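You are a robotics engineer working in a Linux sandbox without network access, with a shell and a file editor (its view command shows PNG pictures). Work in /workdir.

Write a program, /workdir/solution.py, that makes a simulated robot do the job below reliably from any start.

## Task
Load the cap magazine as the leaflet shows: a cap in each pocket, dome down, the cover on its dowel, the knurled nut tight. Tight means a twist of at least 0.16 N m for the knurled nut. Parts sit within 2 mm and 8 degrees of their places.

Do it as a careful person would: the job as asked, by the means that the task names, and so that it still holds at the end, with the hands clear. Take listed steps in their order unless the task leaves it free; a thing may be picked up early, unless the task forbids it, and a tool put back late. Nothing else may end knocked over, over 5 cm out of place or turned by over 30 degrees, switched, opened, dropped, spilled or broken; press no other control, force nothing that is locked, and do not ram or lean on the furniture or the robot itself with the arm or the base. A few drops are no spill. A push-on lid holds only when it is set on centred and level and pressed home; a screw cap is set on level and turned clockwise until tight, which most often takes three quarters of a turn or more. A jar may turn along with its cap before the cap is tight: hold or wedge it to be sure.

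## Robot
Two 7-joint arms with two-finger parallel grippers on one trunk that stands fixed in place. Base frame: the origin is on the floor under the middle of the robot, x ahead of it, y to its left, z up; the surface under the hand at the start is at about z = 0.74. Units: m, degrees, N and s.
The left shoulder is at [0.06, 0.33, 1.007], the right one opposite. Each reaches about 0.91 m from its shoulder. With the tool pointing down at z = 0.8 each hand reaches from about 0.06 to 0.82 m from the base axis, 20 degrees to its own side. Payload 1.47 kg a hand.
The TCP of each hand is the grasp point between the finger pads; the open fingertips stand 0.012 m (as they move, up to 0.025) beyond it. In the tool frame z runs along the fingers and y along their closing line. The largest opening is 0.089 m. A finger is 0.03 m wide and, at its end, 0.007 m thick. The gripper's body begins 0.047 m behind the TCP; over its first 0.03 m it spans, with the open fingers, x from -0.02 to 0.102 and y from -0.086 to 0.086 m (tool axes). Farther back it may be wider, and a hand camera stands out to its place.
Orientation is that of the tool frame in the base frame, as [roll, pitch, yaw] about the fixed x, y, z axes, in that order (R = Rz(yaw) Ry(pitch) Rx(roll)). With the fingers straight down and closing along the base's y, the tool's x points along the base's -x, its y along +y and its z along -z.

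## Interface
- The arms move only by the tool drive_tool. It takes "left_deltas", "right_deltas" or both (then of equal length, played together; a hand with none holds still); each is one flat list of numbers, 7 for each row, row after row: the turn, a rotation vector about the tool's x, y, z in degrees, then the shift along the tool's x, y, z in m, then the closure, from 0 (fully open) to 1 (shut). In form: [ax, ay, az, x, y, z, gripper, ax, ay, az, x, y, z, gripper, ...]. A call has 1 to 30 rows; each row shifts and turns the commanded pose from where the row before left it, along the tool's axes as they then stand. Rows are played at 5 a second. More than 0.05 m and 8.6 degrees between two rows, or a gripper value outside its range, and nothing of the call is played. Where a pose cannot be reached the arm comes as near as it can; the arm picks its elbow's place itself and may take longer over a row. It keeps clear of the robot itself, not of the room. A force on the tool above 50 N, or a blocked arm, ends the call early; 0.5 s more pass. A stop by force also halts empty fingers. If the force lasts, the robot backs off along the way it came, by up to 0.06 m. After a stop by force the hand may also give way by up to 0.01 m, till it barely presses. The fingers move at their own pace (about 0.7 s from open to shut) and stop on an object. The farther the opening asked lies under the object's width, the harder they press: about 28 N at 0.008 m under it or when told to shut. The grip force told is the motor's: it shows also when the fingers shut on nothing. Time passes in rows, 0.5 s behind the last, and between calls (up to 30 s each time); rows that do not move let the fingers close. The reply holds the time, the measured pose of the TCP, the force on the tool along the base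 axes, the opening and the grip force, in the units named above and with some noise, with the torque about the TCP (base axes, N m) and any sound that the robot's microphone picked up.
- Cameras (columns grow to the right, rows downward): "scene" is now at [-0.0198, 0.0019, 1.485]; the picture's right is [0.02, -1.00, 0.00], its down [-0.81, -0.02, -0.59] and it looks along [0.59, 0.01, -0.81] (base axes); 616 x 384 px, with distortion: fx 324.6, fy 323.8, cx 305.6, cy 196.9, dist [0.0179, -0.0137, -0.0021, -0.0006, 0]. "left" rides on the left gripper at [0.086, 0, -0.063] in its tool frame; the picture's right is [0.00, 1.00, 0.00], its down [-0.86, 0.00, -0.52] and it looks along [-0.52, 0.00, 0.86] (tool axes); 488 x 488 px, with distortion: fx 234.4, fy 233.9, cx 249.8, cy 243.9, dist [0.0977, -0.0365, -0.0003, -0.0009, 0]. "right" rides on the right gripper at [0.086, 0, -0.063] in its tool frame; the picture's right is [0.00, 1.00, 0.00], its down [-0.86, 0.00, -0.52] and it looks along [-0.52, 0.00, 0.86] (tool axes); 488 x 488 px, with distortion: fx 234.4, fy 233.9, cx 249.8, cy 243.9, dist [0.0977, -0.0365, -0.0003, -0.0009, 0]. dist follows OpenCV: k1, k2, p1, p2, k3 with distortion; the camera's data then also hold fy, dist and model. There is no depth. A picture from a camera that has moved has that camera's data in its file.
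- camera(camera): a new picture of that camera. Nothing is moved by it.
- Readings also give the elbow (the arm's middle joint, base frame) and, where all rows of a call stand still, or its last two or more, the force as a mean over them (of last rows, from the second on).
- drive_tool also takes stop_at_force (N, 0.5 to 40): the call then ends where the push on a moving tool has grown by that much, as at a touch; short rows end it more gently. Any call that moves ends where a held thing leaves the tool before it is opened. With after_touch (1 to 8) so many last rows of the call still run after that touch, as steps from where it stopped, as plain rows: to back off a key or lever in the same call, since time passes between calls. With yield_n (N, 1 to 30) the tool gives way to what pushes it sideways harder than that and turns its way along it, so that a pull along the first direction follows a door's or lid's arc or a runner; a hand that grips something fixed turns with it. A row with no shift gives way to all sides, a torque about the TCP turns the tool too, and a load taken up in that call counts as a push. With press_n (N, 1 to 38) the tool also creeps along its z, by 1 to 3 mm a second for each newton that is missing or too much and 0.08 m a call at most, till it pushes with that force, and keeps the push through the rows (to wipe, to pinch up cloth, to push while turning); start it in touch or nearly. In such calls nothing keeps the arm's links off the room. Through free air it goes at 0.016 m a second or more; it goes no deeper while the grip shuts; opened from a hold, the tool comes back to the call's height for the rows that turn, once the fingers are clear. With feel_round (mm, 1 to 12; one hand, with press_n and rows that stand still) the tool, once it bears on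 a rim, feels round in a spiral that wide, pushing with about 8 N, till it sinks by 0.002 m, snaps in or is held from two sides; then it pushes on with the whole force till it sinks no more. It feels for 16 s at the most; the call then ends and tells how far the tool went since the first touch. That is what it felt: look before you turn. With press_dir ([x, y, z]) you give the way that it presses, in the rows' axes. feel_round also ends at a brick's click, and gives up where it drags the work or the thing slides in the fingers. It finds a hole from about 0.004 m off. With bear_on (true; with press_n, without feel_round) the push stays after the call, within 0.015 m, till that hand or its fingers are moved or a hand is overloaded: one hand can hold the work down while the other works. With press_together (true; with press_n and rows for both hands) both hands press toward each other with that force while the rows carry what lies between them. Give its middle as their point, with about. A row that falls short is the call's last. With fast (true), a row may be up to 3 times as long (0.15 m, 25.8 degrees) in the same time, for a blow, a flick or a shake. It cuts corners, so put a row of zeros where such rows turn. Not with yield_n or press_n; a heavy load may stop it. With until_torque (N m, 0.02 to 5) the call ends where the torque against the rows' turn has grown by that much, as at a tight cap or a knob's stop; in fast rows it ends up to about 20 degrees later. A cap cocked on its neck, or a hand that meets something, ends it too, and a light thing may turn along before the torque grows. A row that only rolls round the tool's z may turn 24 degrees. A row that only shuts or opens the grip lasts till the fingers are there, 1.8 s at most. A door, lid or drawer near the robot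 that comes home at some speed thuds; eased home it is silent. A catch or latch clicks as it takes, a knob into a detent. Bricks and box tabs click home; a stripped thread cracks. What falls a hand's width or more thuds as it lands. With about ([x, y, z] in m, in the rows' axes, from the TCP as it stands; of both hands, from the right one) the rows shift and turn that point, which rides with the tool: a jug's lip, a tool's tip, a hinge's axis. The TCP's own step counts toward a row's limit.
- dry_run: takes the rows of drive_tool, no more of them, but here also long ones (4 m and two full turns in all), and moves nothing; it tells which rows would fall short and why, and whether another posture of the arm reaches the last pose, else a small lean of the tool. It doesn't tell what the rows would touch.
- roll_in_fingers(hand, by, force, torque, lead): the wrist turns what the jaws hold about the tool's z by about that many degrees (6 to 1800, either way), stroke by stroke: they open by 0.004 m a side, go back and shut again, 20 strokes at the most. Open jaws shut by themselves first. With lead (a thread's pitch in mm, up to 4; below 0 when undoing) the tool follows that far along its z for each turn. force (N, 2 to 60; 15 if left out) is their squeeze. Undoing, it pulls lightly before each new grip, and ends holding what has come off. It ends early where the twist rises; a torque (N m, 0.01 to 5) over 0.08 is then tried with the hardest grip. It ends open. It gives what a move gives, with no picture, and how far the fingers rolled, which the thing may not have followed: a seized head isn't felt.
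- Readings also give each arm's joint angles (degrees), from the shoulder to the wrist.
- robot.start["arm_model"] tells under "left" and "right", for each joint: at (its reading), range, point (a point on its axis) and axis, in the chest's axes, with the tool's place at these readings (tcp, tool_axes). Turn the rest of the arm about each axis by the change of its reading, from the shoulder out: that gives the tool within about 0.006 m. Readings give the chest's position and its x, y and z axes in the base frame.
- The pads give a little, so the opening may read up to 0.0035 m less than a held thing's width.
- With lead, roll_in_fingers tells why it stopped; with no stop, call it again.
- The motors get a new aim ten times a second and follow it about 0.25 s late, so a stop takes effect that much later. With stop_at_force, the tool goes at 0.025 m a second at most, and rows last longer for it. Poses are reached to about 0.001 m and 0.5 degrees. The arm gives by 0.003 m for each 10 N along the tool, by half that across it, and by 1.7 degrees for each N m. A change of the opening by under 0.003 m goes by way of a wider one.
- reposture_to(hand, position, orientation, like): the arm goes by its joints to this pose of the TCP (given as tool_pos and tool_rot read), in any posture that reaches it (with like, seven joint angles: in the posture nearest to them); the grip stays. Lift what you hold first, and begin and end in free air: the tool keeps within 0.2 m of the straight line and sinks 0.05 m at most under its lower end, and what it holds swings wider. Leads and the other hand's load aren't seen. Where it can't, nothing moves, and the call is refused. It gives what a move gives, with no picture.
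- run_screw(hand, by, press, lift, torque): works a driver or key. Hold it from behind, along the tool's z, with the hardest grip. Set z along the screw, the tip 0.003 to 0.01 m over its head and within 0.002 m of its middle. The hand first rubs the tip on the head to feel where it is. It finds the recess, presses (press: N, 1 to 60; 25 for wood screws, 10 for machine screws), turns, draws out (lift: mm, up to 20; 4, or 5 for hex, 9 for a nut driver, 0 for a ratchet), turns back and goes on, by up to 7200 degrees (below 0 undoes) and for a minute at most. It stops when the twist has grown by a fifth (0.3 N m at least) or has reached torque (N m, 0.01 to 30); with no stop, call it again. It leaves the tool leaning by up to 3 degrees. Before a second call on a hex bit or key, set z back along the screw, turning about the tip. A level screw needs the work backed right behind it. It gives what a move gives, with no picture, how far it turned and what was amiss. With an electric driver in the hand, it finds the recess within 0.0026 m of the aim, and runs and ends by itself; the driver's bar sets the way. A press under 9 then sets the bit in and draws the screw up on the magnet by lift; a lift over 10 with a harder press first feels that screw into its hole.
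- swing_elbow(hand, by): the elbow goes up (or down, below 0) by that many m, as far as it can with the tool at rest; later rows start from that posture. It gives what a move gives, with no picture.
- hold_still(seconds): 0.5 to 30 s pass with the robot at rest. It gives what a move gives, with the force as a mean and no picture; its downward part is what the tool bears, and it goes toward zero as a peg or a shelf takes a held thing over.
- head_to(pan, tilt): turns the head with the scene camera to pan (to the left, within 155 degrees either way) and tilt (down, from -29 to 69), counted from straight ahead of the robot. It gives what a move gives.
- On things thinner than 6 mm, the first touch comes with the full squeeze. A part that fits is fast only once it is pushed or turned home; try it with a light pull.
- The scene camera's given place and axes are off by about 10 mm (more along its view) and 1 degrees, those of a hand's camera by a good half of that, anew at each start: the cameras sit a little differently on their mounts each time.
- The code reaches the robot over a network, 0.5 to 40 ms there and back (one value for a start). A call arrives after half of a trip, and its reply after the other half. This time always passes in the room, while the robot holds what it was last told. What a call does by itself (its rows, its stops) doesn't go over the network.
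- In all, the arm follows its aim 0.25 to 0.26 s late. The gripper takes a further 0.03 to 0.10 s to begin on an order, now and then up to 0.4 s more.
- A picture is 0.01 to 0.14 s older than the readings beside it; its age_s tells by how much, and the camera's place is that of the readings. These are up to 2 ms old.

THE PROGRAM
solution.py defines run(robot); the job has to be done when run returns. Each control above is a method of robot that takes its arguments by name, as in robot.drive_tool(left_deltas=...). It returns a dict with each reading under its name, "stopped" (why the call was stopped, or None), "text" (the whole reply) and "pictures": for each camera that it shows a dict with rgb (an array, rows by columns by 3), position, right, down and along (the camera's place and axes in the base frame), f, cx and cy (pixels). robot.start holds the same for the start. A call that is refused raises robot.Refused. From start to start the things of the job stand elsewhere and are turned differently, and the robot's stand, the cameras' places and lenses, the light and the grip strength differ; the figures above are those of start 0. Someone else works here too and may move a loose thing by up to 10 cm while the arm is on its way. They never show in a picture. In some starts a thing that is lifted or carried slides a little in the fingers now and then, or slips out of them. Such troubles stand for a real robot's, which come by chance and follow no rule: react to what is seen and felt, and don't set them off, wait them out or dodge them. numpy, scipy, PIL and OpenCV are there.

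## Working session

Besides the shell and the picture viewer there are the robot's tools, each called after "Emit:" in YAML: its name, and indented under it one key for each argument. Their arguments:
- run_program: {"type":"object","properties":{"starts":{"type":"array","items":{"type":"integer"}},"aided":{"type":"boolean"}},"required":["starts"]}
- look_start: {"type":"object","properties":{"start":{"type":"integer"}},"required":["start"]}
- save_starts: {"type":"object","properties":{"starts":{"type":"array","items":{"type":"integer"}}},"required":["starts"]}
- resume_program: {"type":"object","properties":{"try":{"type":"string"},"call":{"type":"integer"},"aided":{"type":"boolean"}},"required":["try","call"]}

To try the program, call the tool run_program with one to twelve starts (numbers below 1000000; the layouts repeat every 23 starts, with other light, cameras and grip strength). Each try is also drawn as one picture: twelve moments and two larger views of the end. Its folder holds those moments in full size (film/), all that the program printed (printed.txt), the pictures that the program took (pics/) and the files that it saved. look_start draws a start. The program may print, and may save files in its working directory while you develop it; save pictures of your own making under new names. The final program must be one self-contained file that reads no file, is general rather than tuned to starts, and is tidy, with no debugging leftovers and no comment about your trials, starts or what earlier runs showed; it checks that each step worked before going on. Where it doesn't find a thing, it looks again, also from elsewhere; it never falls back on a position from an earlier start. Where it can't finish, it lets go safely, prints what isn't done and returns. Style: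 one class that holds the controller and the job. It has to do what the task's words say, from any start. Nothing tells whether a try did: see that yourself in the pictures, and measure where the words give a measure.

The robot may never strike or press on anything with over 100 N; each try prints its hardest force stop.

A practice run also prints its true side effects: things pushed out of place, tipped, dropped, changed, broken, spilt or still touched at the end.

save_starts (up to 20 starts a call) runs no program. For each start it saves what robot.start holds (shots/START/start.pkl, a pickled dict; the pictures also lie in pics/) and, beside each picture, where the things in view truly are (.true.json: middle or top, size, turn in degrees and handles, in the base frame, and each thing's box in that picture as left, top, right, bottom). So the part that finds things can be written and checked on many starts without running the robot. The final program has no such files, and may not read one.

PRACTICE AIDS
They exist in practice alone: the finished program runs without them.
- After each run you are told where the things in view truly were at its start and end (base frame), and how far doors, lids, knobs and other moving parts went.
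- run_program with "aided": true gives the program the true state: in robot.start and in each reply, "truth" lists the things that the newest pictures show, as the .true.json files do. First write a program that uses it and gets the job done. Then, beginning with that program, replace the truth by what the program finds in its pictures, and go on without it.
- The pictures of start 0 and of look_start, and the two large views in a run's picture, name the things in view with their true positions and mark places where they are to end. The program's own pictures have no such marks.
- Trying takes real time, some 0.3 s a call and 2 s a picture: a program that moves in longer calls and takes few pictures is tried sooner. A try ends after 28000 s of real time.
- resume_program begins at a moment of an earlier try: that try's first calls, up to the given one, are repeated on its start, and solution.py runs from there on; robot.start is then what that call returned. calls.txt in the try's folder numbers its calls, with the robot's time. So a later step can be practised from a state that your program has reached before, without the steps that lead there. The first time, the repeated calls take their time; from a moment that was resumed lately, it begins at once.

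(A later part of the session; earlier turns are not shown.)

View /workdir/tmp/o.png

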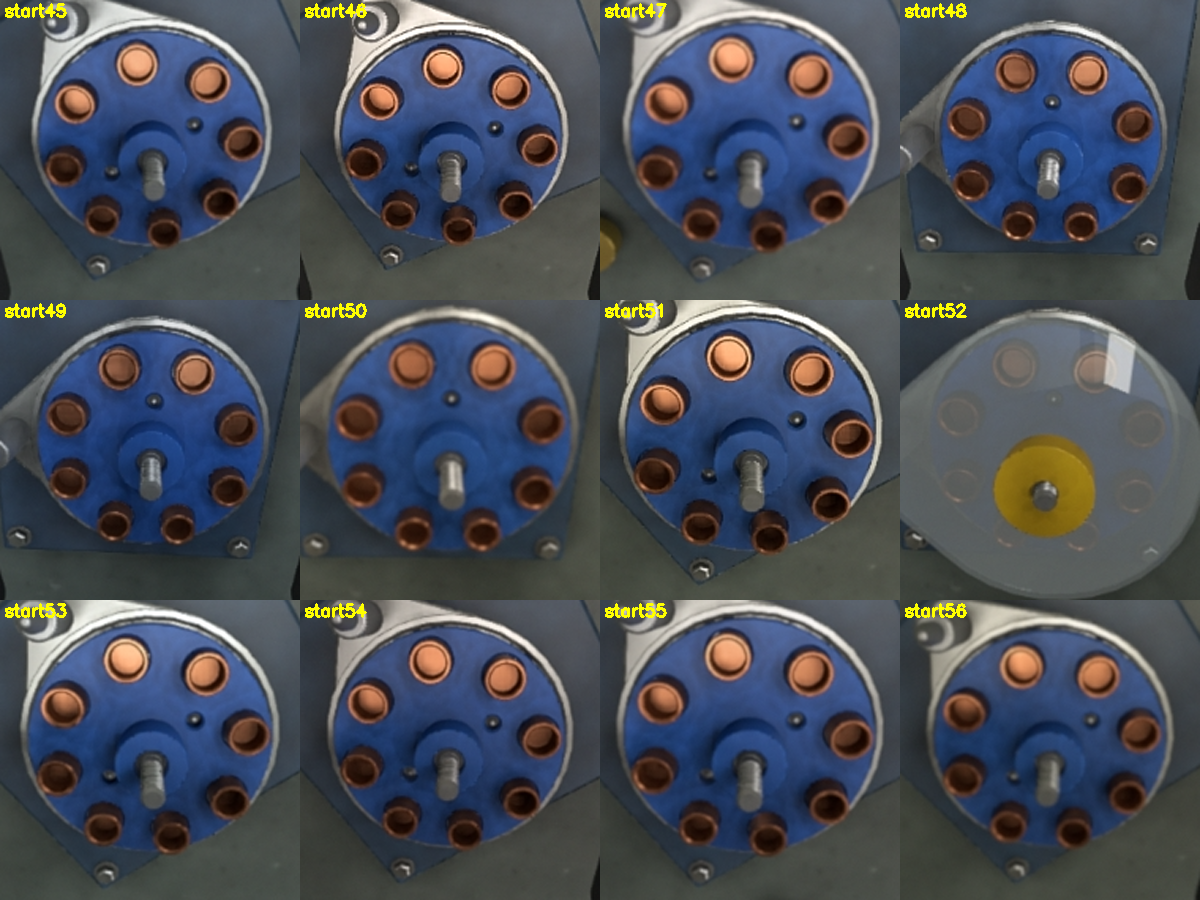

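```bash
cd /workdir && ls && wc -l src/*.py core.py tail.py && grep -n "" runs/027_start52/notes.txt | sed -n '1,400p' | cut -c1-220 | tail -n 130
```

```text
build.sh
core.py
pics
runs
shots
solution.py
src
start0
tail.py
tmp
   416 src/1_head.py
   328 src/2_see.py
   312 src/3_parts.py
   180 src/4_plan.py
   278 src/5_job.py
  1514 core.py
   171 tail.py
  3199 total
1:20 9 37.4 calib right [624.215  49.973 740.027] 0.08 [-7.617  5.917  5.196 -2.825  1.22   9.321] 0.91 reading [-0.207 -0.05   0.302]
2:44 20 79.5 calib left [624.384  50.844 740.958] 0.06 [  6.901  -1.766   6.564  -5.223 -10.502  -6.333] 0.96 reading [-0.084  0.748  0.721]
3:50 23 89.0 tray (array([ -14., -230.]), np.float64(0.0)) leaflet (array([ 0.84, -0.03]), np.float64(2.0))
4:50 23 89.0 things 11 [('cap', 0.782, -0.064), ('cap', 0.812, -0.163), ('cap', 0.556, 0.149), ('cap', 0.511, 0.076), ('cap', 0.553, -0.185), ('cap', 0.437, -0.198), ('cover', 0.79, 0.29), ('nut', 0.66, 0.204), ('cap', 0
5:50 23 89.0 plan rotor#11(526.8 346.6 752.0 lean 0 to 0 turn 89) left [30.  0.  0.] at [ 0.    -0.    19.772] span 0.028 play 0.012 -> rotor [0.624 0.05 ] cost 0.9 cpu 0.3
6:63 26 110.5 hold rotor [ -0.447   0.185  -0.394  -5.869 -12.495] 0.84 adopted
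7:67 26 117.4 put_in rotor [0.364 0.37  0.189] 0.0279
8:70 27 121.3  sits rotor [ 0.243  0.055 -0.244 -2.138] 0.9
9:70 27 121.3 plan cap#1(781.7 -64.0 752.0 lean 0 to 0 turn 0) right [15. 22. 22.] at [-8.    -0.    25.991] span 0.016 play 0.012 -> 6 [0.639 0.014] cost 3.2 cpu 0.3
10:83 30 144.5 hold cap [-0.19  -0.443 -0.323 -1.587  0.035] 0.73 
11:89 30 150.0 put_in 6 [ 0.62  -0.03  -0.685] 0.0159
12:92 31 152.6  sits 6 [0.193 0.879 0.917 0.001] 0.91
13:92 31 152.6 plan cap#2(812.0 -162.8 752.0 lean 0 to 0 turn 0) right [ 0. 22. 22.] at [-8.    -0.    25.991] span 0.016 play 0.012 -> 1 [0.639 0.086] cost 3.1 cpu 0.3
14:109 34 172.5 hold cap [ -0.082  -0.583   0.834 -18.542   0.134] 0.62 
15:115 34 178.2 put_in 1 [-0.492 -0.203 -0.086] 0.0158
16:118 35 180.8  sits 1 [ 0.368 -0.193  1.128 -0.004] 0.95
17:118 35 180.8 plan cap#3(555.6 148.7 752.0 lean 0 to 0 turn 0) left [-60.   0.   0.] at [ 0.    -0.    23.241] span 0.016 play 0.012 -> 0 [0.661 0.065] cost 3.0 cpu 0.6
18:134 38 206.1 hold cap [ -0.72   -0.152  -2.08  -20.499   0.076] 0.71 adopted
19:137 38 209.2 put_in 0 [ 0.153 -0.045  0.914] 0.0161
20:140 39 211.9  sits 0 [-0.23  -0.304  0.429 -0.006] 1.0
21:140 39 211.9 plan cap#4(511.1 76.1 752.0 lean 0 to 0 turn 0) left [-45.   0.   0.] at [ 0.    -0.    23.241] span 0.016 play 0.012 -> 7 [0.661 0.035] cost 1.1 cpu 0.5
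22:151 41 226.1 reply drive_tool stopped in row 8 (left hand): the held thing left the tool; the commanded pose is now the measured one {} 
23:151 41 226.1 PUT FAILED 7 [-94.181  26.524  28.091] 0.0003
24:154 42 229.8 update new ['cap#12(494.2 87.1 752.0 lean 0 to 0 turn 0 ?)'] missed []
25:162 46 242.0 orient cap#12(494.3 86.9 748.0 lean 90 to 153 turn 63 ?) 1.0
26:166 48 253.7 pockets 0:+ z0.2 m0.92 | 1:+ z-0.0 m0.97 | 2:- z-8.0 m0.54 | 3:- z-4.6 m0.28 | 4:- z-8.2 m0.53 | 5:- z-4.3 m0.41 | 6:+ z0.8 m0.88 | 7:- z-8.7 m0.57
27:166 48 253.7 plan cap#5(552.7 -184.9 752.0 lean 0 to 0 turn 0) left [ 0. 22. 22.] at [-8.    -0.    25.991] span 0.016 play 0.012 -> 7 [0.661 0.035] cost 3.6 cpu 0.4
28:176 50 266.9 PUT FAILED 7 [-108.338 -220.512   -4.095] 0.0
29:179 51 270.9 update new ['cap#13(551.0 -220.2 752.0 lean 0 to 0 turn 0 ?)'] missed []
30:190 55 293.7 orient cap#13(550.9 -219.6 748.0 lean 90 to -94 turn -4 ?) 0.92
31:196 57 311.3 pockets 0:+ z0.1 m0.96 | 1:+ z-0.1 m0.99 | 2:- z-7.6 m0.52 | 3:- z-8.5 m0.56 | 4:- z-8.8 m0.55 | 5:- z-4.1 m0.36 | 6:+ z0.6 m0.85 | 7:- z-8.9 m0.58
32:196 57 311.3 plan cap#6(436.9 -197.6 752.0 lean 0 to 0 turn 0) left [-60.   0.   0.] at [ 0.    -0.    23.241] span 0.016 play 0.012 -> 7 [0.661 0.035] cost 1.1 cpu 0.5
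33:210 60 330.3 hold cap [-0.438 -0.442  0.254 -1.855  0.018] 0.82 
34:216 60 335.6 put_in 7 [ 0.503 -0.476  1.204] 0.016
35:219 61 338.5  sits 7 [-0.018  0.363  1.271  0.   ] 1.0
36:219 61 338.5 plan cap#9(743.0 -291.6 752.0 lean 0 to 0 turn 0) right [0. 0. 0.] at [ 0.    -0.    23.241] span 0.016 play 0.012 -> 5 [0.609 0.014] cost 1.9 cpu 0.4
37:235 64 363.9 hold cap [ -0.578   0.076  -0.066 -14.132   0.238] 0.68 
38:241 64 369.0 put_in 5 [-0.011  0.412 -0.009] 0.0157
39:244 65 371.6  sits 5 [ 0.3    0.41   0.335 -0.   ] 1.0
40:244 65 371.6 plan cap#10(451.5 -261.6 752.0 lean 0 to 0 turn 0) right [15.  0.  0.] at [ 0.    -0.    23.241] span 0.016 play 0.012 -> 3 [0.588 0.065] cost 1.0 cpu 0.5
41:262 68 393.1 hold cap [ -0.47   -0.563  -0.122 -16.085   0.065] 0.88 
42:268 68 398.3 put_in 3 [0.236 0.224 1.71 ] 0.0161
43:271 69 401.0  sits 3 [0.752 0.337 0.677 0.001] 1.0
44:271 69 401.0 plan cap#12(494.3 86.9 748.0 lean 90 to 153 turn 63) right [153. -25.  65.] at [-0.5    0.    24.741] span 0.016 play 0.012 -> bench [0.48 0.04] cost 3.1 cpu 0.1
45:274 70 406.5 measure 1 cap#12(494.5 86.6 747.9 lean 90 to 153 turn 63) 1.0
46:277 71 409.4 measure 1 cap#12(495.3 86.7 747.8 lean 90 to 152 turn 62) 0.98
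47:277 71 409.4 measure 2 cap#12(494.9 86.7 747.8 lean 90 to 152 turn 62) 1.0
48:289 71 428.6 reply drive_tool stopped in row 4 (right hand): the force on the tool changed by as much as was asked; the commanded pose now l {} 3
49:291 71 431.2 put_down cap#12(480.6 40.0 752.0 lean 0 to 0 turn -174)
50:291 71 431.2 plan cap#12(480.6 40.0 752.0 lean 0 to 0 turn -174) right [45.  0. -0.] at [ 0.    -0.    23.241] span 0.016 play 0.012 -> 4 [0.588 0.035] cost 1.0 cpu 0.6
51:303 74 448.7 hold cap [  0.203  -0.336  -0.668 -29.096  -0.003] 0.95 
52:309 74 453.9 put_in 4 [0.346 0.243 1.451] 0.0156
53:312 75 457.0  sits 4 [ 0.73   0.788  0.828 -0.001] 1.0
54:312 75 457.0 plan cap#13(550.9 -219.6 748.0 lean 90 to -94 turn -4) right [-4. 45. 45.] at [-8.5   -0.    21.943] span 0.023 play 0.012 -> bench [ 0.52 -0.2 ] cost 6.5 cpu 0.3
55:315 76 463.4 measure 1 cap#13(550.9 -219.9 748.0 lean 90 to -93 turn -3) 0.98
56:318 77 466.2 measure 1 cap#13(550.7 -219.6 747.9 lean 90 to -93 turn -3) 1.0
57:318 77 466.2 measure 2 cap#13(550.8 -219.7 747.9 lean 90 to -93 turn -3) 0.99
58:332 77 483.4 reply drive_tool stopped in row 4 (right hand): the force on the tool changed by as much as was asked; the commanded pose now l {} 3
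59:334 77 486.1 put_down cap#13(508.0 -204.0 748.0 lean 90 to -164 turn -74)
60:334 77 486.1 plan cap#13(508.0 -204.0 748.0 lean 90 to -164 turn -74) left [-164.  -25.   65.] at [-0.5   -0.    24.741] span 0.016 play 0.012 -> bench [ 0.44 -0.08] cost 3.7 cpu 0.1
61:340 78 501.4 measure 1 cap#13(508.2 -204.2 747.9 lean 90 to -164 turn -74) 1.0
62:343 79 504.5 measure 1 cap#13(509.3 -203.6 747.7 lean 90 to -164 turn -74) 0.98
63:343 79 504.5 measure 2 cap#13(509.0 -203.8 747.7 lean 90 to -164 turn -74) 0.98
64:361 79 529.5 put_down cap#13(441.5 -80.4 752.0 lean 0 to 0 turn -161)
65:361 79 529.5 plan cap#13(441.5 -80.4 752.0 lean 0 to 0 turn -161) left [-45.   0.  -0.] at [ 0.    -0.    23.241] span 0.016 play 0.012 -> 2 [0.609 0.086] cost 1.0 cpu 0.5
66:373 82 547.3 hold cap [ -0.088  -0.1     0.931 -16.59    0.009] 1.0 
67:379 82 552.6 put_in 2 [ 0.11  -0.537 -0.056] 0.0155
68:382 83 555.2  sits 2 [ 0.428 -0.447  1.681  0.002] 1.0
69:387 85 563.2 pockets 0:+ z-0.0 m0.94 | 1:+ z-0.2 m0.98 | 2:+ z0.1 m1.00 | 3:+ z0.4 m0.98 | 4:+ z0.6 m0.97 | 5:+ z0.6 m0.97 | 6:+ z0.4 m0.89 | 7:+ z0.1 m0.91
70:387 85 563.2 plan cover#7(789.5 289.5 750.0 lean 0 to 0 turn 100) left [15. 12. 12.] at [-5.    -0.    22.665] span 0.034 play 0.012 -> cover [0.624 0.05 ] cost 2.1 cpu 0.3
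71:400 88 581.5 hold cover [-0.165 -0.958  0.078 34.138  7.488] 0.95 adopted
72:406 88 588.4 reply drive_tool stopped in row 11 (left hand): the force on the tool changed by as much as was asked; the commanded pose now l {} 10
73:407 88 605.5 reply drive_tool  {'the left tool went since the first touch': [0.0006, -0.0006, -0.0006]} 
74:408 88 606.2 put_in cover [ 0.777 -0.12   0.987] 0.0342
75:411 89 609.7  NOT SEATED cover [  0.735   1.479   3.125 -37.65 ] 0.73
76:418 92 622.2 orient cover#7(625.1 50.1 817.0 lean 3 to -15 turn -0 ?) 0.88
77:418 92 622.2  NOT SEATED cover [  0.847   0.137   3.986 -15.341] 0.71
78:422 94 632.4 pockets 0:-CHANGED z0.0 m0.73 | 1:-CHANGED z0.0 m0.62 | 2:-CHANGED z-0.0 m0.76 | 3:-CHANGED z0.2 m0.89 | 4:-CHANGED z0.5 m0.73 | 5:-CHANGED z1.0 m0.88 | 6:-CHANGED z0.8 m0.85 | 7:-CHANGED z0.3 m0.82
79:422 94 632.4 plan cover#7(625.1 50.1 817.0 lean 3 to -15 turn -0) left [-15.   0.   3.] at [ 0.    -0.    21.415] span 0.034 play 0.012 -> cover [0.624 0.05 ] cost 1.2 cpu 0.4
80:434 96 646.4 reply drive_tool stopped in row 5 (left hand): the held thing left the tool; the commanded pose is now the measured one {} 25
81:434 96 646.4 PUT FAILED cover [ 2.874 -2.12  38.947] 0.0
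82:437 97 649.8 update new ['cover#14(624.3 50.9 818.0 lean 0 to 0 turn -0 ?)'] missed []
83:445 101 661.8 orient cover#14(624.8 50.2 812.8 lean 0 to 0 turn 0 ?) 0.86
84:445 101 661.8 CLAIMED sits cover [0.603 0.175 0.379 3.789] 0.86
85:445 101 661.8 plan nut#8(659.9 204.4 750.0 lean 0 to 0 turn 0) left [-15.   0.   0.] at [ 0.    -0.    17.672] span 0.03 play 0.012 -> nut [0.624 0.05 ] cost 0.8 cpu 0.4
86:456 104 676.8 hold nut [-0.515 -0.161  0.472  6.137 -0.079] 0.81 
87:462 104 681.6 put_in nut [ 0.071  0.449 -0.333] 0.0295
88:463 104 744.6 reply roll_in_fingers  {'fingers rolled': 1080.0, 'strokes': 7} 
89:464 104 804.1 reply roll_in_fingers  {'fingers rolled': 900.0, 'strokes': 6} 
90:465 104 828.0 reply roll_in_fingers the twist at the wrist rose to the torque asked for {'fingers rolled': 135.0, 'strokes': 3} 
91:468 104 835.9 unwind left [5.4, 38.5, 29.0, 80.9, -19.2, 65.1, -106.4] [18.9, 35.4, 10.0, 81.8, -6.4, 62.7, -7.0]
92:469 105 835.9  sits nut [-0.324  0.328 -0.027 -0.001] 1.0
```

```bash
cd /workdir && cat src/3_parts.py
```

```text
    # ------------------------------------------------------------------ finding the parts

    def on_bench(self, point):
        x, y, _ = self.carry(np.linalg.inv(self.magazine), point)
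        return -0.42 < x < 0.36 and abs(y) < 0.65

    def printed(self, view, point):
        """Whether the line of sight to a point on the bench meets the leaflet first."""
        if self.leaflet is None:
            return False
        eye, point = self.carry(np.linalg.inv(self.leaflet), [self.eye(view)[0], point])
        face = [-np.cos(LEAFLET_LEAN), 0, np.sin(LEAFLET_LEAN)]
        crossing = eye + (point - eye) * (eye @ face) / ((eye - point) @ face)
        return point[0] > 0 and abs(crossing[1]) < LEAFLET_HALF + 0.005

    @staticmethod
    def hull(pixels):
        """The middle and the area of the convex hull of some pixels."""
        moments = cv2.moments(cv2.convexHull(pixels.astype(np.float32)))
        area = moments['m00']
        return np.array([moments['m10'], moments['m01']]) / area if area else pixels.mean(0), area

    def blob(self, view, pixels, rise):
        """A patch of pixels as a thing whose middle is that high over its ground: place and true area."""
        middle, area = self.hull(pixels)
        ray = self.on_level(view, middle, self.bench + rise + 0.002 * np.arange(34 * self.stock_taken, -1, -1))
        at = ray[np.argmax(ray[:, 2] - rise < self.ground(self.obstacles(loose=False), ray) + 0.001)]
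        origin, axes = self.eye(view)
        depth = (at - origin) @ axes[:, 2]
        area *= (1000 * depth / view.f) ** 2 * depth / np.linalg.norm(at - origin)
        colour = view.colour[pixels[:, 1], pixels[:, 0]].mean(0)
        return Record(at=at, area=area, colour=colour, pixel=middle, pixels=pixels)

    def blobs(self, view, mask, rise):
        """The patches of a mask that lie wholly in view, near enough and over the bench."""
        count, labels, boxes, _ = cv2.connectedComponentsWithStats(mask.astype(np.uint8))
        found = []
        for label in range(1, count):
            left, top, width, tall, size = boxes[label]
            if size >= 10 and min(left, top) > 0 and left + width < mask.shape[1]:
                patch = labels[top:top + tall, left:left + width] == label
                found.append(self.blob(view, np.argwhere(patch)[:, ::-1] + [left, top], rise))
        return [blob for blob in found
                if self.on_bench(blob.at) and self.remoteness(view, blob.at) < 1 and not self.printed(view, blob.at)]

    @staticmethod
    def remoteness(view, point):
        """Under 1 where a picture shows a point steeply enough to place it."""
        offset = view.position - point
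        return np.hypot(*offset[:2]) / (0.12 + 0.9 * offset[2])

    def unexplained(self, view, mask, kind):
        """The mask without what the seated parts of a kind put into it."""
        circles = {'cap': ((0.0095, 0.012, (0, 0)), (0.0095, 0.024, (0, 0))),
                   'cover': ((0.0185, 0.003, (0, 0)), (0.0185, 0.017, (0, 0)))}[kind]
        mask = binary_fill_holes(mask).astype(np.uint8)
        for thing in self.seated.values():
            if thing.kind == kind:
                points = np.vstack([self.ring(radius, height, 16, middle) for radius, height, middle in circles])
                pixels = np.round(self.project(view, self.carry(thing.pose, points))).astype(np.int32)
                cv2.fillConvexPoly(mask, cv2.convexHull(pixels), 0)
        return cv2.morphologyEx(mask, cv2.MORPH_OPEN, np.ones((3, 3)))

    def sightings(self, view):
        """The loose parts that a hand camera's picture shows: kind, middle, pixel and turn."""
        colour = cv2.GaussianBlur(view.colour, (0, 0), 0.7)
        warmth = self.warmth(colour)
        gold = colour[..., 1] - colour[..., 2] > 0.52 * (colour[..., 0] - colour[..., 2])
        found = []

        def note(kind, blob, turn=0.0):
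            found.append(Record(kind=kind, at=blob.at, pixel=blob.pixel, turn=turn))

        blue = (warmth < -0.22) | (colour[..., 2] - colour[..., 0] > 0.55)
        for blob in self.blobs(view, blue, PARTS['rotor'].middle):
            if 4500 < blob.area < 12500 and blob.colour[2] > 0.7:
                note('rotor', blob)
        for blob in self.blobs(view, self.unexplained(view, (warmth > 0.15) & ~gold, 'cap'), PARTS['cap'].middle):
            if 100 < blob.area < 900 and blob.colour[1] - blob.colour[2] > 0.12 * (blob.colour[0] - blob.colour[2]):
                along = cv2.PCACompute(blob.pixels.astype(float), None)[1][0]
                first = (blob.pixels - blob.pixel) @ along > 0
                for half in (first, ~first) if blob.area > 470 else (slice(None),):
                    note('cap', self.blob(view, blob.pixels[half], PARTS['cap'].middle))
        yellow = self.blobs(view, self.unexplained(view, (warmth > 0.2) & gold, 'cover'), PARTS['nut'].middle)
        bosses = sorted((blob for blob in yellow if 420 < blob.area < 1600),
                        key=lambda blob: -self.warmth(blob.colour))
        eyes = [blob for blob in yellow if 90 < blob.area < 420]
        for boss in bosses:
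            ways = [self.on_level(view, eye.pixel, boss.at[2] - 0.0055) - boss.at for eye in eyes]
            ways = [way for way in ways if abs(np.hypot(*way[:2]) - DOWEL_AT) < 0.008]
            if ways and 'cover' not in self.seated and not any(seen.kind == 'cover' for seen in found):
                note('cover', boss, np.arctan2(ways[0][1], ways[0][0]))
            elif self.warmth(boss.colour) < 0.56 or boss.colour[0] < 1.7:
                note('nut', boss)
        wanted = {self.kind_for(place) for step in STEPS for place in step if place not in self.seated}
        return [seen for seen in found if seen.kind in wanted]

    def shown_at(self, view, thing):
        """Where in a picture the middle of a part's coloured patch should lie."""
        points = self.middle_of(thing) if thing.kind == 'cover' else self.outline(thing)
        return self.hull(self.project(view, points))[0]

    def in_full_view(self, view, thing):
        return self.in_view(view, self.outline(thing), 0.004).all()

    def update(self, view):
        """Brings the loose parts up to date with a picture; gives the numbers of those it shows."""
        fresh, shown = dict(enumerate(self.sightings(view))), set()
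        pairs = []
        for (index, seen), thing in product(fresh.items(), self.loose.values()):
            level = self.middle_of(thing)[2]
            shift = self.on_level(view, seen.pixel, level) - self.on_level(view, self.shown_at(view, thing), level)
            if np.linalg.norm(shift) < (0.035 if thing.kind == 'rotor' else 0.015):
                pairs.append((seen.kind != thing.kind, np.linalg.norm(shift), index, thing.number, shift))
        for mistaken, gap, index, number, shift in sorted(pairs, key=lambda pair: pair[:2]):
            thing = self.loose[number]
            if index in fresh and number not in shown and (not mistaken or thing.kind == 'cover'):
                seen = fresh.pop(index)
                shown.add(number)
                if not mistaken and (thing.doubt or not thing.exact) and self.in_full_view(view, thing):
                    turn = self.wrap(seen.turn - self.turn_of(thing.pose))
                    if seen.kind == 'cover' and abs(turn) > 0.07:
                        thing.pose = thing.pose @ self.pose(turn=turn)
                    if gap > 0.002:
                        thing.pose = self.shifted(thing.pose, shift)
        for thing in self.loose.values():
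            middle = self.middle_of(thing)
            if thing.number not in shown and not thing.exact and self.in_full_view(view, thing) \
                    and self.remoteness(view, middle) < 0.75 and not self.behind_dish(view, [middle], 0.08, 0.075)[0]:
                thing.doubt = True
        for seen in fresh.values():
            pose = self.pose(seen.at - [0, 0, PARTS[seen.kind].middle], seen.turn)
            shown.add(self.add_loose(seen.kind, pose).number)
        return shown

    def add_loose(self, kind, pose):
        self.numbered += 1
        self.loose[self.numbered] = Record(number=self.numbered, kind=kind, pose=pose,
                                           exact=False, doubt=self.stock_taken, failures=[])
        return self.loose[self.numbered]

    def loose_of(self, kind):
        return [thing for thing in self.loose.values() if thing.kind == kind]

    def pocket_turn(self, view, pose):
        """Turns a rotor's rough pose till its pockets lie on the dark spots of the picture."""
        points = self.ring(POCKET_AT, DISC_TOP, 96)
        blue = self.sample(view, view.layers[BLUE], self.carry(pose, points))
        seen = self.in_view(view, self.carry(pose, points))
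        wave = ((blue - np.median(blue)) * seen * np.exp(8j * np.arctan2(points[:, 1], points[:, 0]))).sum()
        return pose @ self.pose(turn=np.angle(wave) / 8)

    def pin_turn(self, views, pose):
        """Turns a rotor's pose by whole pockets, so that its two pin holes lie on its y axis."""
        def darkness(view, turn):
            turned, levels = pose @ self.pose(turn=turn), []
            for radius in (0.0012, 0.0048):
                ring = self.ring(radius, DISC_TOP, 12, (0, PIN_AT))
                points = self.carry(turned, ring)
                free = ~self.behind(view, turned, ring, 0.015, 0.03) & self.in_view(view, points)
                if free.sum() < 7:
                    return 0.0
                levels.append(np.median(self.sample(view, view.colour.sum(2), points[free])))
            return np.log((levels[1] + 0.1) / (levels[0] + 0.1))

        def evidence(turn):
            return 0.2 * (turn == 0) + sum(darkness(view, turn + half) for view in views for half in (0, np.pi))

        return pose @ self.pose(turn=max(np.radians([0, 45, -45, 90]), key=evidence))

    def measure(self, thing, views):
        """Refines where a part lies and how it is turned; gives how well its edges match."""
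        rough = self.pocket_turn(views[-1], thing.pose) if thing.kind == 'rotor' else thing.pose
        part = PARTS[thing.kind]
        toppled = part.round and thing.pose[2, 2] < 0.99

        def place(values):
            turn = values[3] if toppled or not part.round else 0
            return self.shifted(self.swung(rough, [0, 0, turn], part.middle), values[:3])

        values, matched = self.fit(thing.kind, views, place, [0.005, 0.005, 0.0002, 0.1], (7, 4, 2.5, 2), toppled)
        thing.pose = self.pin_turn(views, place(values)) if thing.kind == 'rotor' else place(values)
        return matched

    def rest(self, thing):
        """Squares a part that lies nearly flat or upright, and sets it on what it nearly touches;
        tells how far its lowest point is from that."""
        lean, toward = self.lean_of(thing.pose)
        square = np.round(lean / (np.pi / 2)) * np.pi / 2
        if abs(lean - square) < np.radians(10 if PARTS[thing.kind].round else 2.5):
            axis = [np.sin(square) * np.cos(toward), np.sin(square) * np.sin(toward), np.cos(square)]
            thing.pose = self.aligned(thing.pose, axis, PARTS[thing.kind].middle)
        lowest = self.outline(thing)[:, 2].min()
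        gap = min(self.footing(thing) - lowest, self.bench - lowest, key=abs)
        if abs(gap) < 0.0025:
            thing.pose = self.raised(thing.pose, gap)
        return abs(gap)

    def mouth(self, view, pose):
        """How much brighter a cap's rim shows than its bore; nought where the mouth faces away."""
        if self.facing(view, pose) < 0.35:
            return 0.0
        rim, bore = (self.sample(view, view.colour[..., 0], self.carry(pose, self.ring(radius, CAP_HEIGHT, 24)))
                     for radius in (CAP_RIM, 0.0048))
        return np.clip(np.median(np.log((rim + 0.05) / (bore + 0.05))), -1, 1)

    def orient(self, thing, views):
        """Fits a part that may lie any way round, and at any height; gives how well it matches."""
        part, results = PARTS[thing.kind], []
        rough = self.pocket_turn(views[-1], thing.pose) if thing.kind == 'rotor' else thing.pose
        leans = ((0, 1), (45, 4), (90, 8), (135, 4), (180, 1)) if part.round else ((0, 1), (15, 4))

        def place(start, values):
            return self.shifted(self.swung(start, values[3:], part.middle), values[:3])

        for lean, count in leans:
            for axis in self.ring(np.sin(np.radians(lean - 0.1)), np.cos(np.radians(lean - 0.1)), count):
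                placed = partial(place, self.aligned(rough, axis, part.middle))
                values, matched = self.fit(thing.kind, views, placed, [0.005, 0.005, 0.008, 0.3, 0.3, 0.3],
                                           (10, 6, 4, 2.5, 2), part.round)
                thing.pose = placed(values)
                oddities = int(self.rest(thing) > 0.0025) + int(0.01 < abs(thing.pose[2, 2]) < 0.999)
                hollow = np.mean([self.mouth(view, thing.pose) for view in views]) if thing.kind == 'cap' else 0
                results.append((matched + 0.2 * hollow - 0.07 * oddities, matched, thing.pose))
        _, matched, thing.pose = max(results, key=lambda result: result[0])
        if thing.kind == 'rotor':
            thing.pose = self.pin_turn(views, thing.pose)
        return matched

    def triangulate(self, thing, views):
        """Slides a part along the first picture's line of sight to where the others show it too."""
        middle = self.middle_of(thing)
        ray = self.on_level(views[0], self.project(views[0], middle), self.bench + np.arange(0.006, 0.11, 0.001))
        misses = 60 * np.abs(ray[:, 2] - middle[2])
        for view in views[1:]:
            pixels = self.project(view, ray) + self.shown_at(view, thing) - self.project(view, middle)
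            gaps = [np.linalg.norm(pixels - seen.pixel, axis=1) for seen in self.sightings(view)]
            misses += np.min([*gaps, np.full(len(ray), 12)], 0)
        thing.pose = self.shifted(thing.pose, ray[misses.argmin()] - middle)

    def inspect(self, thing):
        """Views a part from three sides to learn how it lies; it may be gone, or in its place."""
        hand = self.nearer_hand(self.middle_of(thing))
        near = self.distance(hand, self.middle_of(thing)) < 0.64
        views, shown = [], False
        for roll, tilt in ((0, 0), (70, 0), (-70, 0)) if near else ((0, 30), (55, 52), (-55, 52)):
            distance = 0.165 if PARTS[thing.kind].round else 0.22
            view = self.look_at(hand, self.middle_of(thing), distance, roll, tilt)
            views.insert(len(views) if shown else 0, view)
            shown = shown or thing.number in self.update(view)
        self.triangulate(thing, views)
        matched = self.orient(thing, views)
        thing.doubt, thing.exact = False, True
        for place in self.open_places(thing.kind):
            change = np.linalg.inv(self.seat(place)) @ thing.pose
            turned = {'rotor': abs(change[0, 0]), 'cover': change[0, 0]}.get(thing.kind, 1)
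            if np.hypot(*change[:2, 3]) < 0.015 and turned > 0.98 and self.sits(place, views):
                self.take_as_seated(place)
                del self.loose[thing.number]
                return
        middle = self.middle_of(thing)
        twin = any(other is not thing and np.linalg.norm(self.middle_of(other) - middle) < 0.011
                   for other in (*self.loose.values(), *self.seated.values()))
        if twin or (matched < 0.45 and not shown):
            del self.loose[thing.number]

    def open_places(self, kind):
        return [place for step in STEPS for place in step if place not in self.seated and self.kind_for(place) == kind]

    def take_as_seated(self, place):
        self.seated[place] = Record(number=0, kind=self.kind_for(place), pose=self.seat(place))

    def sits(self, place, views):
        """Whether the pictures show the right part down on its seat; the nut must also be tight."""
        kind, seat = self.kind_for(place), self.seat(place)
        values, matched = self.fit(kind, views, lambda values: seat @ self.pose(values[:3], values[3]),
                                   [0.0004, 0.0004, 0.002, 0.02], (5, 3, 2))
        if kind == 'cap':
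            rim = self.carry(seat, self.ring(CAP_RIM, CAP_HEIGHT, 24))
            copper = any(np.median(self.sample(view, self.warmth(view.colour), rim)) > 0.1 for view in views)
            return copper and matched > 0.5 and np.abs(values[:3]).max() < 0.0027
        return matched > 0.45 and np.abs(values[:3]).max() < 0.002 and (kind != 'nut' or self.nut_tight)

    def check_pockets(self):
        """Views the rotor from two sides to learn which pockets hold a cap, as far as none is covered."""
        middle = self.carry(self.magazine, [0, 0, DISH_RIM])
        views = [self.look_at(self.nearer_hand(middle), middle, 0.17, roll, 10) for roll in (60, -60)]
        for pocket in range(len(POCKET_ANGLES)):
            gaps = [np.hypot(*(self.outline(thing) - self.seat(pocket)[:3, 3])[:, :2].T).min()
                    for thing in self.loose.values() if self.middle_of(thing)[2] > self.bench + DISH_RIM]
            if self.sits(pocket, views):
                self.take_as_seated(pocket)
            elif min(gaps, default=1) > 0.025:
                self.seated.pop(pocket, None)
        for view in views:
            self.update(view)
        self.pockets_checked = True

    def search(self, kind):
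        """Looks over the bench till a part of that kind is known: as at first, then from elsewhere.
        The nut may also lie on the spindle, where it cannot be told from the cover's boss at a glance."""
        others = ((0.14, 0.06), (0.12, 0.33), (-0.08, 0.45), (-0.17, 0.05))
        for arguments, hand in product(((), (others, 0.27)), HANDS):
            for view in self.survey(hand, *arguments):
                self.update(view)
            if self.loose_of(kind):
                return
        if kind == 'nut':
            self.inspect(self.add_loose(kind, self.raised(self.magazine, SPINDLE_TOP - 0.002)))
        if not self.loose_of(kind):
            raise RuntimeError('no %s was found' % kind)
```

```bash
cd /workdir && cat src/5_job.py
```

```text
    # ------------------------------------------------------------------ handling

    def holds(self):
        return self.held.grip.width - 0.0045 < self.opening(self.held.hand) < self.held.grip.span + 0.002

    def held_pose(self):
        return self.tool(self.held.hand) @ self.held.in_tool

    def tool_for(self, pose):
        return pose @ np.linalg.inv(self.held.in_tool)

    def on_thread(self, thing):
        x, y, z = self.carry(np.linalg.inv(self.magazine), thing.pose[:3, 3])
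        return thing.kind == 'nut' and np.hypot(x, y) < 0.005 and z > SEAT_HEIGHTS['nut'] - 0.003

    def approach(self, thing, plan):
        """Looks at a part twice on the way down to it; tells whether it lies as planned."""
        hand, grip, planned, views = plan.hand, plan.grip, thing.pose.copy(), []
        for opening, back, above in ((FULL_OPENING, 0.03, 0.03), (grip.span + plan.play, 0.0, 0.0)):
            self.set_fingers(hand, opening)
            tool = self.over(thing, grip, 0.016 + above)
            if not self.travel(hand, self.within_reach(hand, self.shifted(tool, -back * tool[:3, 2]), 0.008)):
                return False
            views.append(self.look(hand))
            if len(views) == 1:
                self.update(views[0])
            matched = self.measure(thing, views[-1:])
            change = np.linalg.inv(planned) @ thing.pose
            if matched < 0.45 - 0.04 * min(len(thing.failures), 4) or np.linalg.norm(change[:3, 3]) > 0.015:
                thing.pose, thing.doubt = planned, True
                return False
            if Rotation.from_matrix(change[:3, :3]).magnitude() > np.radians(10):
                return False
        first = thing.pose.copy()
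        if self.measure(thing, views) < 0.45 or np.linalg.norm((thing.pose - first)[:3, 3]) > 0.001:
            thing.pose = first
        fingers = self.carry(self.grip_pose(thing, grip), self.gripper_points(grip.span + plan.play))
        return self.clearance(self.obstacles(thing), fingers) > -plan.slack

    def over(self, thing, grip, gap):
        """The gripping pose, raised till the fingers end that far above the part."""
        tool = self.grip_pose(thing, grip)
        lowest = self.carry(tool, self.gripper_points(grip.width))[:, 2].min()
        return self.raised(tool, self.outline(thing)[:, 2].max() - lowest + gap)

    def pick(self, thing, plan):
        """Grips a part and lifts it; tells whether it was gripped."""
        hand, grip = plan.hand, plan.grip
        if not self.approach(thing, plan):
            return False
        tool, over = self.grip_pose(thing, grip), self.over(thing, grip, 0.004)
        self.settle(hand, over, 0.001)
        if self.move(hand, tool, step=0.005, stop_at_force=5):
            self.rise(hand, 0.001, 0.005)
        else:
            self.settle(hand, tool, 0.0008)
        if self.miss(hand, tool) < 0.003:
            self.set_fingers(hand, 0)
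            self.held = Record(hand=hand, thing=thing, grip=grip, in_tool=self.gripped(thing, grip, self.tool(hand)))
            if self.holds() and (not self.on_thread(thing) or self.unscrew()):
                self.rise(hand, 0.032, 0.008, stop_at_force=25)
                return True
            self.held = None
            self.set_fingers(hand, max(self.opening(hand) + 0.004, grip.span + plan.play))
        self.move(hand, self.raised(over, 0.01), step=0.007)
        thing.doubt = True
        return False

    def let_go(self, play):
        """Opens the fingers a little and draws them up off the part."""
        hand, thing = self.held.hand, self.held.thing
        thing.pose, thing.exact = self.held_pose(), True
        self.set_fingers(hand, max(self.held.grip.width, self.opening(hand)) + play)
        self.held = None
        self.rise(hand, 0.05 if thing.kind == 'rotor' else 0.035, 0.007)

    def bring(self, pose):
        """Carries the held part to a pose; tells whether it got there in the fingers."""
        return self.holds() and self.travel(self.held.hand, self.tool_for(pose)) and self.holds()

    def check_hold(self):
        """Measures how the part sits in the fingers now, as it may have slid or swung; tells
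        whether it can be put in like that."""
        held, view = self.held, self.look(self.held.hand)
        part, start = PARTS[held.thing.kind], held.in_tool

        def in_tool(values):
            swung = self.swung(start @ self.pose(turn=values[4]), [0, values[3], 0], held.grip.level)
            return self.shifted(swung, values[:3] @ view.tool[:3, :3])

        values, matched = self.fit(held.thing.kind, [view], lambda values: view.tool @ in_tool(values),
                                   [0.0006, 0.0006, 0.002, 0.03, 0.03], (9, 5, 3, 2))
        if matched > 0.4 and (not part.round or np.linalg.norm(values[:3]) > 0.0016 or abs(values[3]) > 0.08):
            held.in_tool = in_tool(values)
        if held.thing.kind == 'nut':
            return (np.abs(held.in_tool[0, 2:]) < [0.08, 0.002]).all()
        return part.round or matched > 0.3

    def put_in(self, goal):
        """Carries the held part over its goal and lowers it; tells whether it went all the way."""
        hand, entry = self.held.hand, self.raised(goal.pose, goal.entry + 0.003)
        if not (self.bring(self.raised(entry, 0.012)) and self.check_hold()):
            return False
        self.settle(hand, self.tool_for(entry))
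        for attempt in range(3):
            if attempt:
                self.ask('drive_tool', **{hand + '_deltas': ([0.0] * 6 + [self.closure[hand]]) * 2},
                         press_n=8, feel_round=3, press_dir=(-self.tool(hand)[2, :3]).tolist())
            self.rise(hand, (goal.pose - self.held_pose())[2, 3] - goal.press, 0.003, stop_at_force=10)
            if not self.holds():
                return False
            if (self.held_pose() - goal.pose)[2, 3] < goal.enough:
                return True
        self.move(hand, self.tool_for(entry), step=0.005, stop_at_force=25)
        return False

    def put_down(self, goal):
        """Sets the held part on the bench; tells whether it got there in the fingers."""
        hand, thing = self.held.hand, self.held.thing
        if not self.bring(self.raised(goal.pose, 0.012)):
            return False
        self.settle(hand, self.tool_for(self.raised(goal.pose, 0.007)))
        self.rise(hand, (goal.pose - self.held_pose())[2, 3] - 0.0005, 0.002, stop_at_force=3)
        if not self.holds():
            return False
        self.let_go(goal.play)
        thing.doubt = self.rest(thing) > 0.0025
        return True

    def put_aside(self):
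        """Frees the hand: sets its part on open bench, or looks where it fell."""
        hand, thing, blocks = self.held.hand, self.held.thing, self.obstacles(self.held.thing)
        goals = self.bench_goals(thing, self.free_spots(thing), hand, self.held.grip, self.held.in_tool)
        goals = sorted(goals, key=lambda goal: goal.cost + self.effort(
            hand, self.tool_for(goal.pose), self.held.grip.width + goal.play, blocks))
        if any(self.put_down(goal) for goal in goals[:3]):
            return
        if self.holds():
            self.rise(hand, self.bench - self.tool(hand)[2, 3], 0.005, stop_at_force=3)
            self.let_go(0.012)
            thing.doubt = True
            return
        self.held = None
        del self.loose[thing.number]
        for x, y, _ in (self.tool(hand)[:3, 3], thing.pose[:3, 3]):
            self.update(self.look_at(hand, [x, y, self.bench], 0.28))

    def roll(self, by, **options):
        hand = self.held.hand
        reply = self.ask('roll_in_fingers', hand=hand, by=by, lead=THREAD_PITCH * np.sign(by), **options)
        self.closure[hand] = float(np.clip(1 - self.opening(hand) / FULL_OPENING, 0, 1))
        return reply['stopped'] or ''

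    def tighten(self):
        """Runs the nut down till it takes the torque, lets go and unwinds the wrist."""
        hand, stopped = self.held.hand, ''
        for _ in range(6):
            stopped = self.roll(1440, force=20, torque=NUT_TORQUE)
            if stopped or (self.held_pose() - self.seat('nut'))[2, 3] < -0.003:
                break
        self.nut_tight = 'rose to the torque' in stopped
        self.let_go(0.009)
        self.unwind(hand)

    def unscrew(self):
        """Undoes a nut that did not seat, till a light pull takes it off; tells whether it came off."""
        hand = self.held.hand
        self.nut_tight = False
        for _ in range(7):
            tool = self.tool(hand)
            if not self.rise(hand, 0.012, 0.002, stop_at_force=8):
                self.unwind(hand)
                return self.holds()
            self.move(hand, tool, step=0.005)
            if 'come off' not in self.roll(-720, force=40):
                self.set_fingers(hand, self.held.grip.width + 0.012)
                self.unwind(hand)
            self.set_fingers(hand, 0)
        return False

    # ------------------------------------------------------------------ the job

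    def take_stock(self):
        for hand in HANDS:
            self.park(hand)
        self.find_magazine()
        self.magazine = self.calibrate('right')
        views = self.survey('right')
        self.arm_offset['left'] = (self.magazine - self.calibrate('left'))[:3, 3]
        views += self.survey('left')
        self.spot_furniture(views)
        for view in views:
            for thing in map(self.loose.get, self.update(view)):
                if thing.kind == 'rotor' and self.in_full_view(view, thing):
                    self.measure(thing, [view])
        self.stock_taken = True

    def transfer(self, thing, plan):
        """Takes a part to the goal of a plan; tells whether it is there."""
        if not self.pick(thing, plan):
            return False
        if plan.goal.place == 'bench':
            return self.put_down(plan.goal)
        if not self.put_in(plan.goal):
            return False
        if thing.kind == 'nut':
            self.tighten()
        else:
            self.let_go(plan.goal.play)
        thing.doubt = not self.sits(plan.goal.place, [self.look(plan.hand)])
        if not thing.doubt:
            self.take_as_seated(plan.goal.place)
            del self.loose[thing.number]
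        return not thing.doubt

    def load(self, places):
        """Moves a part into one of the places, or to where it can be gripped better."""
        thing, plan = self.choose(places)
        if plan is None:
            thing.failures.append((None, np.eye(4)))
        elif not self.transfer(thing, plan):
            thing.failures.append((plan.hand, plan.tool))
            self.pockets_checked = False
        elif thing.kind == 'cap' and not self.open_places('cap'):
            self.pockets_checked = False
        if len(thing.failures) > 12:
            raise RuntimeError('the %s could not be put in' % thing.kind)

    def missing(self):
        """The open places of the leaflet's first unfinished step."""
        steps = ([place for place in step if place not in self.seated] for step in STEPS)
        return next(filter(None, steps), [])

    def advance(self):
        """Does the next thing that the job needs."""
        self.loose = {number: thing for number, thing in self.loose.items() if self.open_places(thing.kind)}
        places = self.missing()
        doubtful = [thing for thing in self.loose.values() if thing.doubt]
        if self.held:
            self.put_aside()
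        elif doubtful:
            self.inspect(doubtful[0])
        elif 'rotor' in self.seated and 'cover' not in self.seated and not self.pockets_checked:
            self.check_pockets()
        elif not self.loose_of(self.kind_for(places[0])):
            self.search(self.kind_for(places[0]))
        else:
            self.load(places)

    def work(self):
        self.take_stock()
        for _ in range(120):
            if not self.missing():
                return
            self.advance()
        raise RuntimeError('too many tries went wrong')

    def withdraw(self):
        if self.held:
            self.put_aside()
        for hand in HANDS:
            self.park(hand)

    def run(self):
        trouble = None
        for stage in (self.work, self.withdraw):
            try:
                stage()
            except (RuntimeError, self.robot.Refused) as error:
                trouble = trouble or error
        undone = [self.kind_for(place) for step in STEPS for place in step if place not in self.seated]
        if undone:
            print('Not done (%s): %s' % (trouble, ', '.join('%d %s' % (undone.count(kind), kind)
                                                            for kind in PARTS if kind in undone)))


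def run(robot):
    MagazineLoader(robot).run()
```

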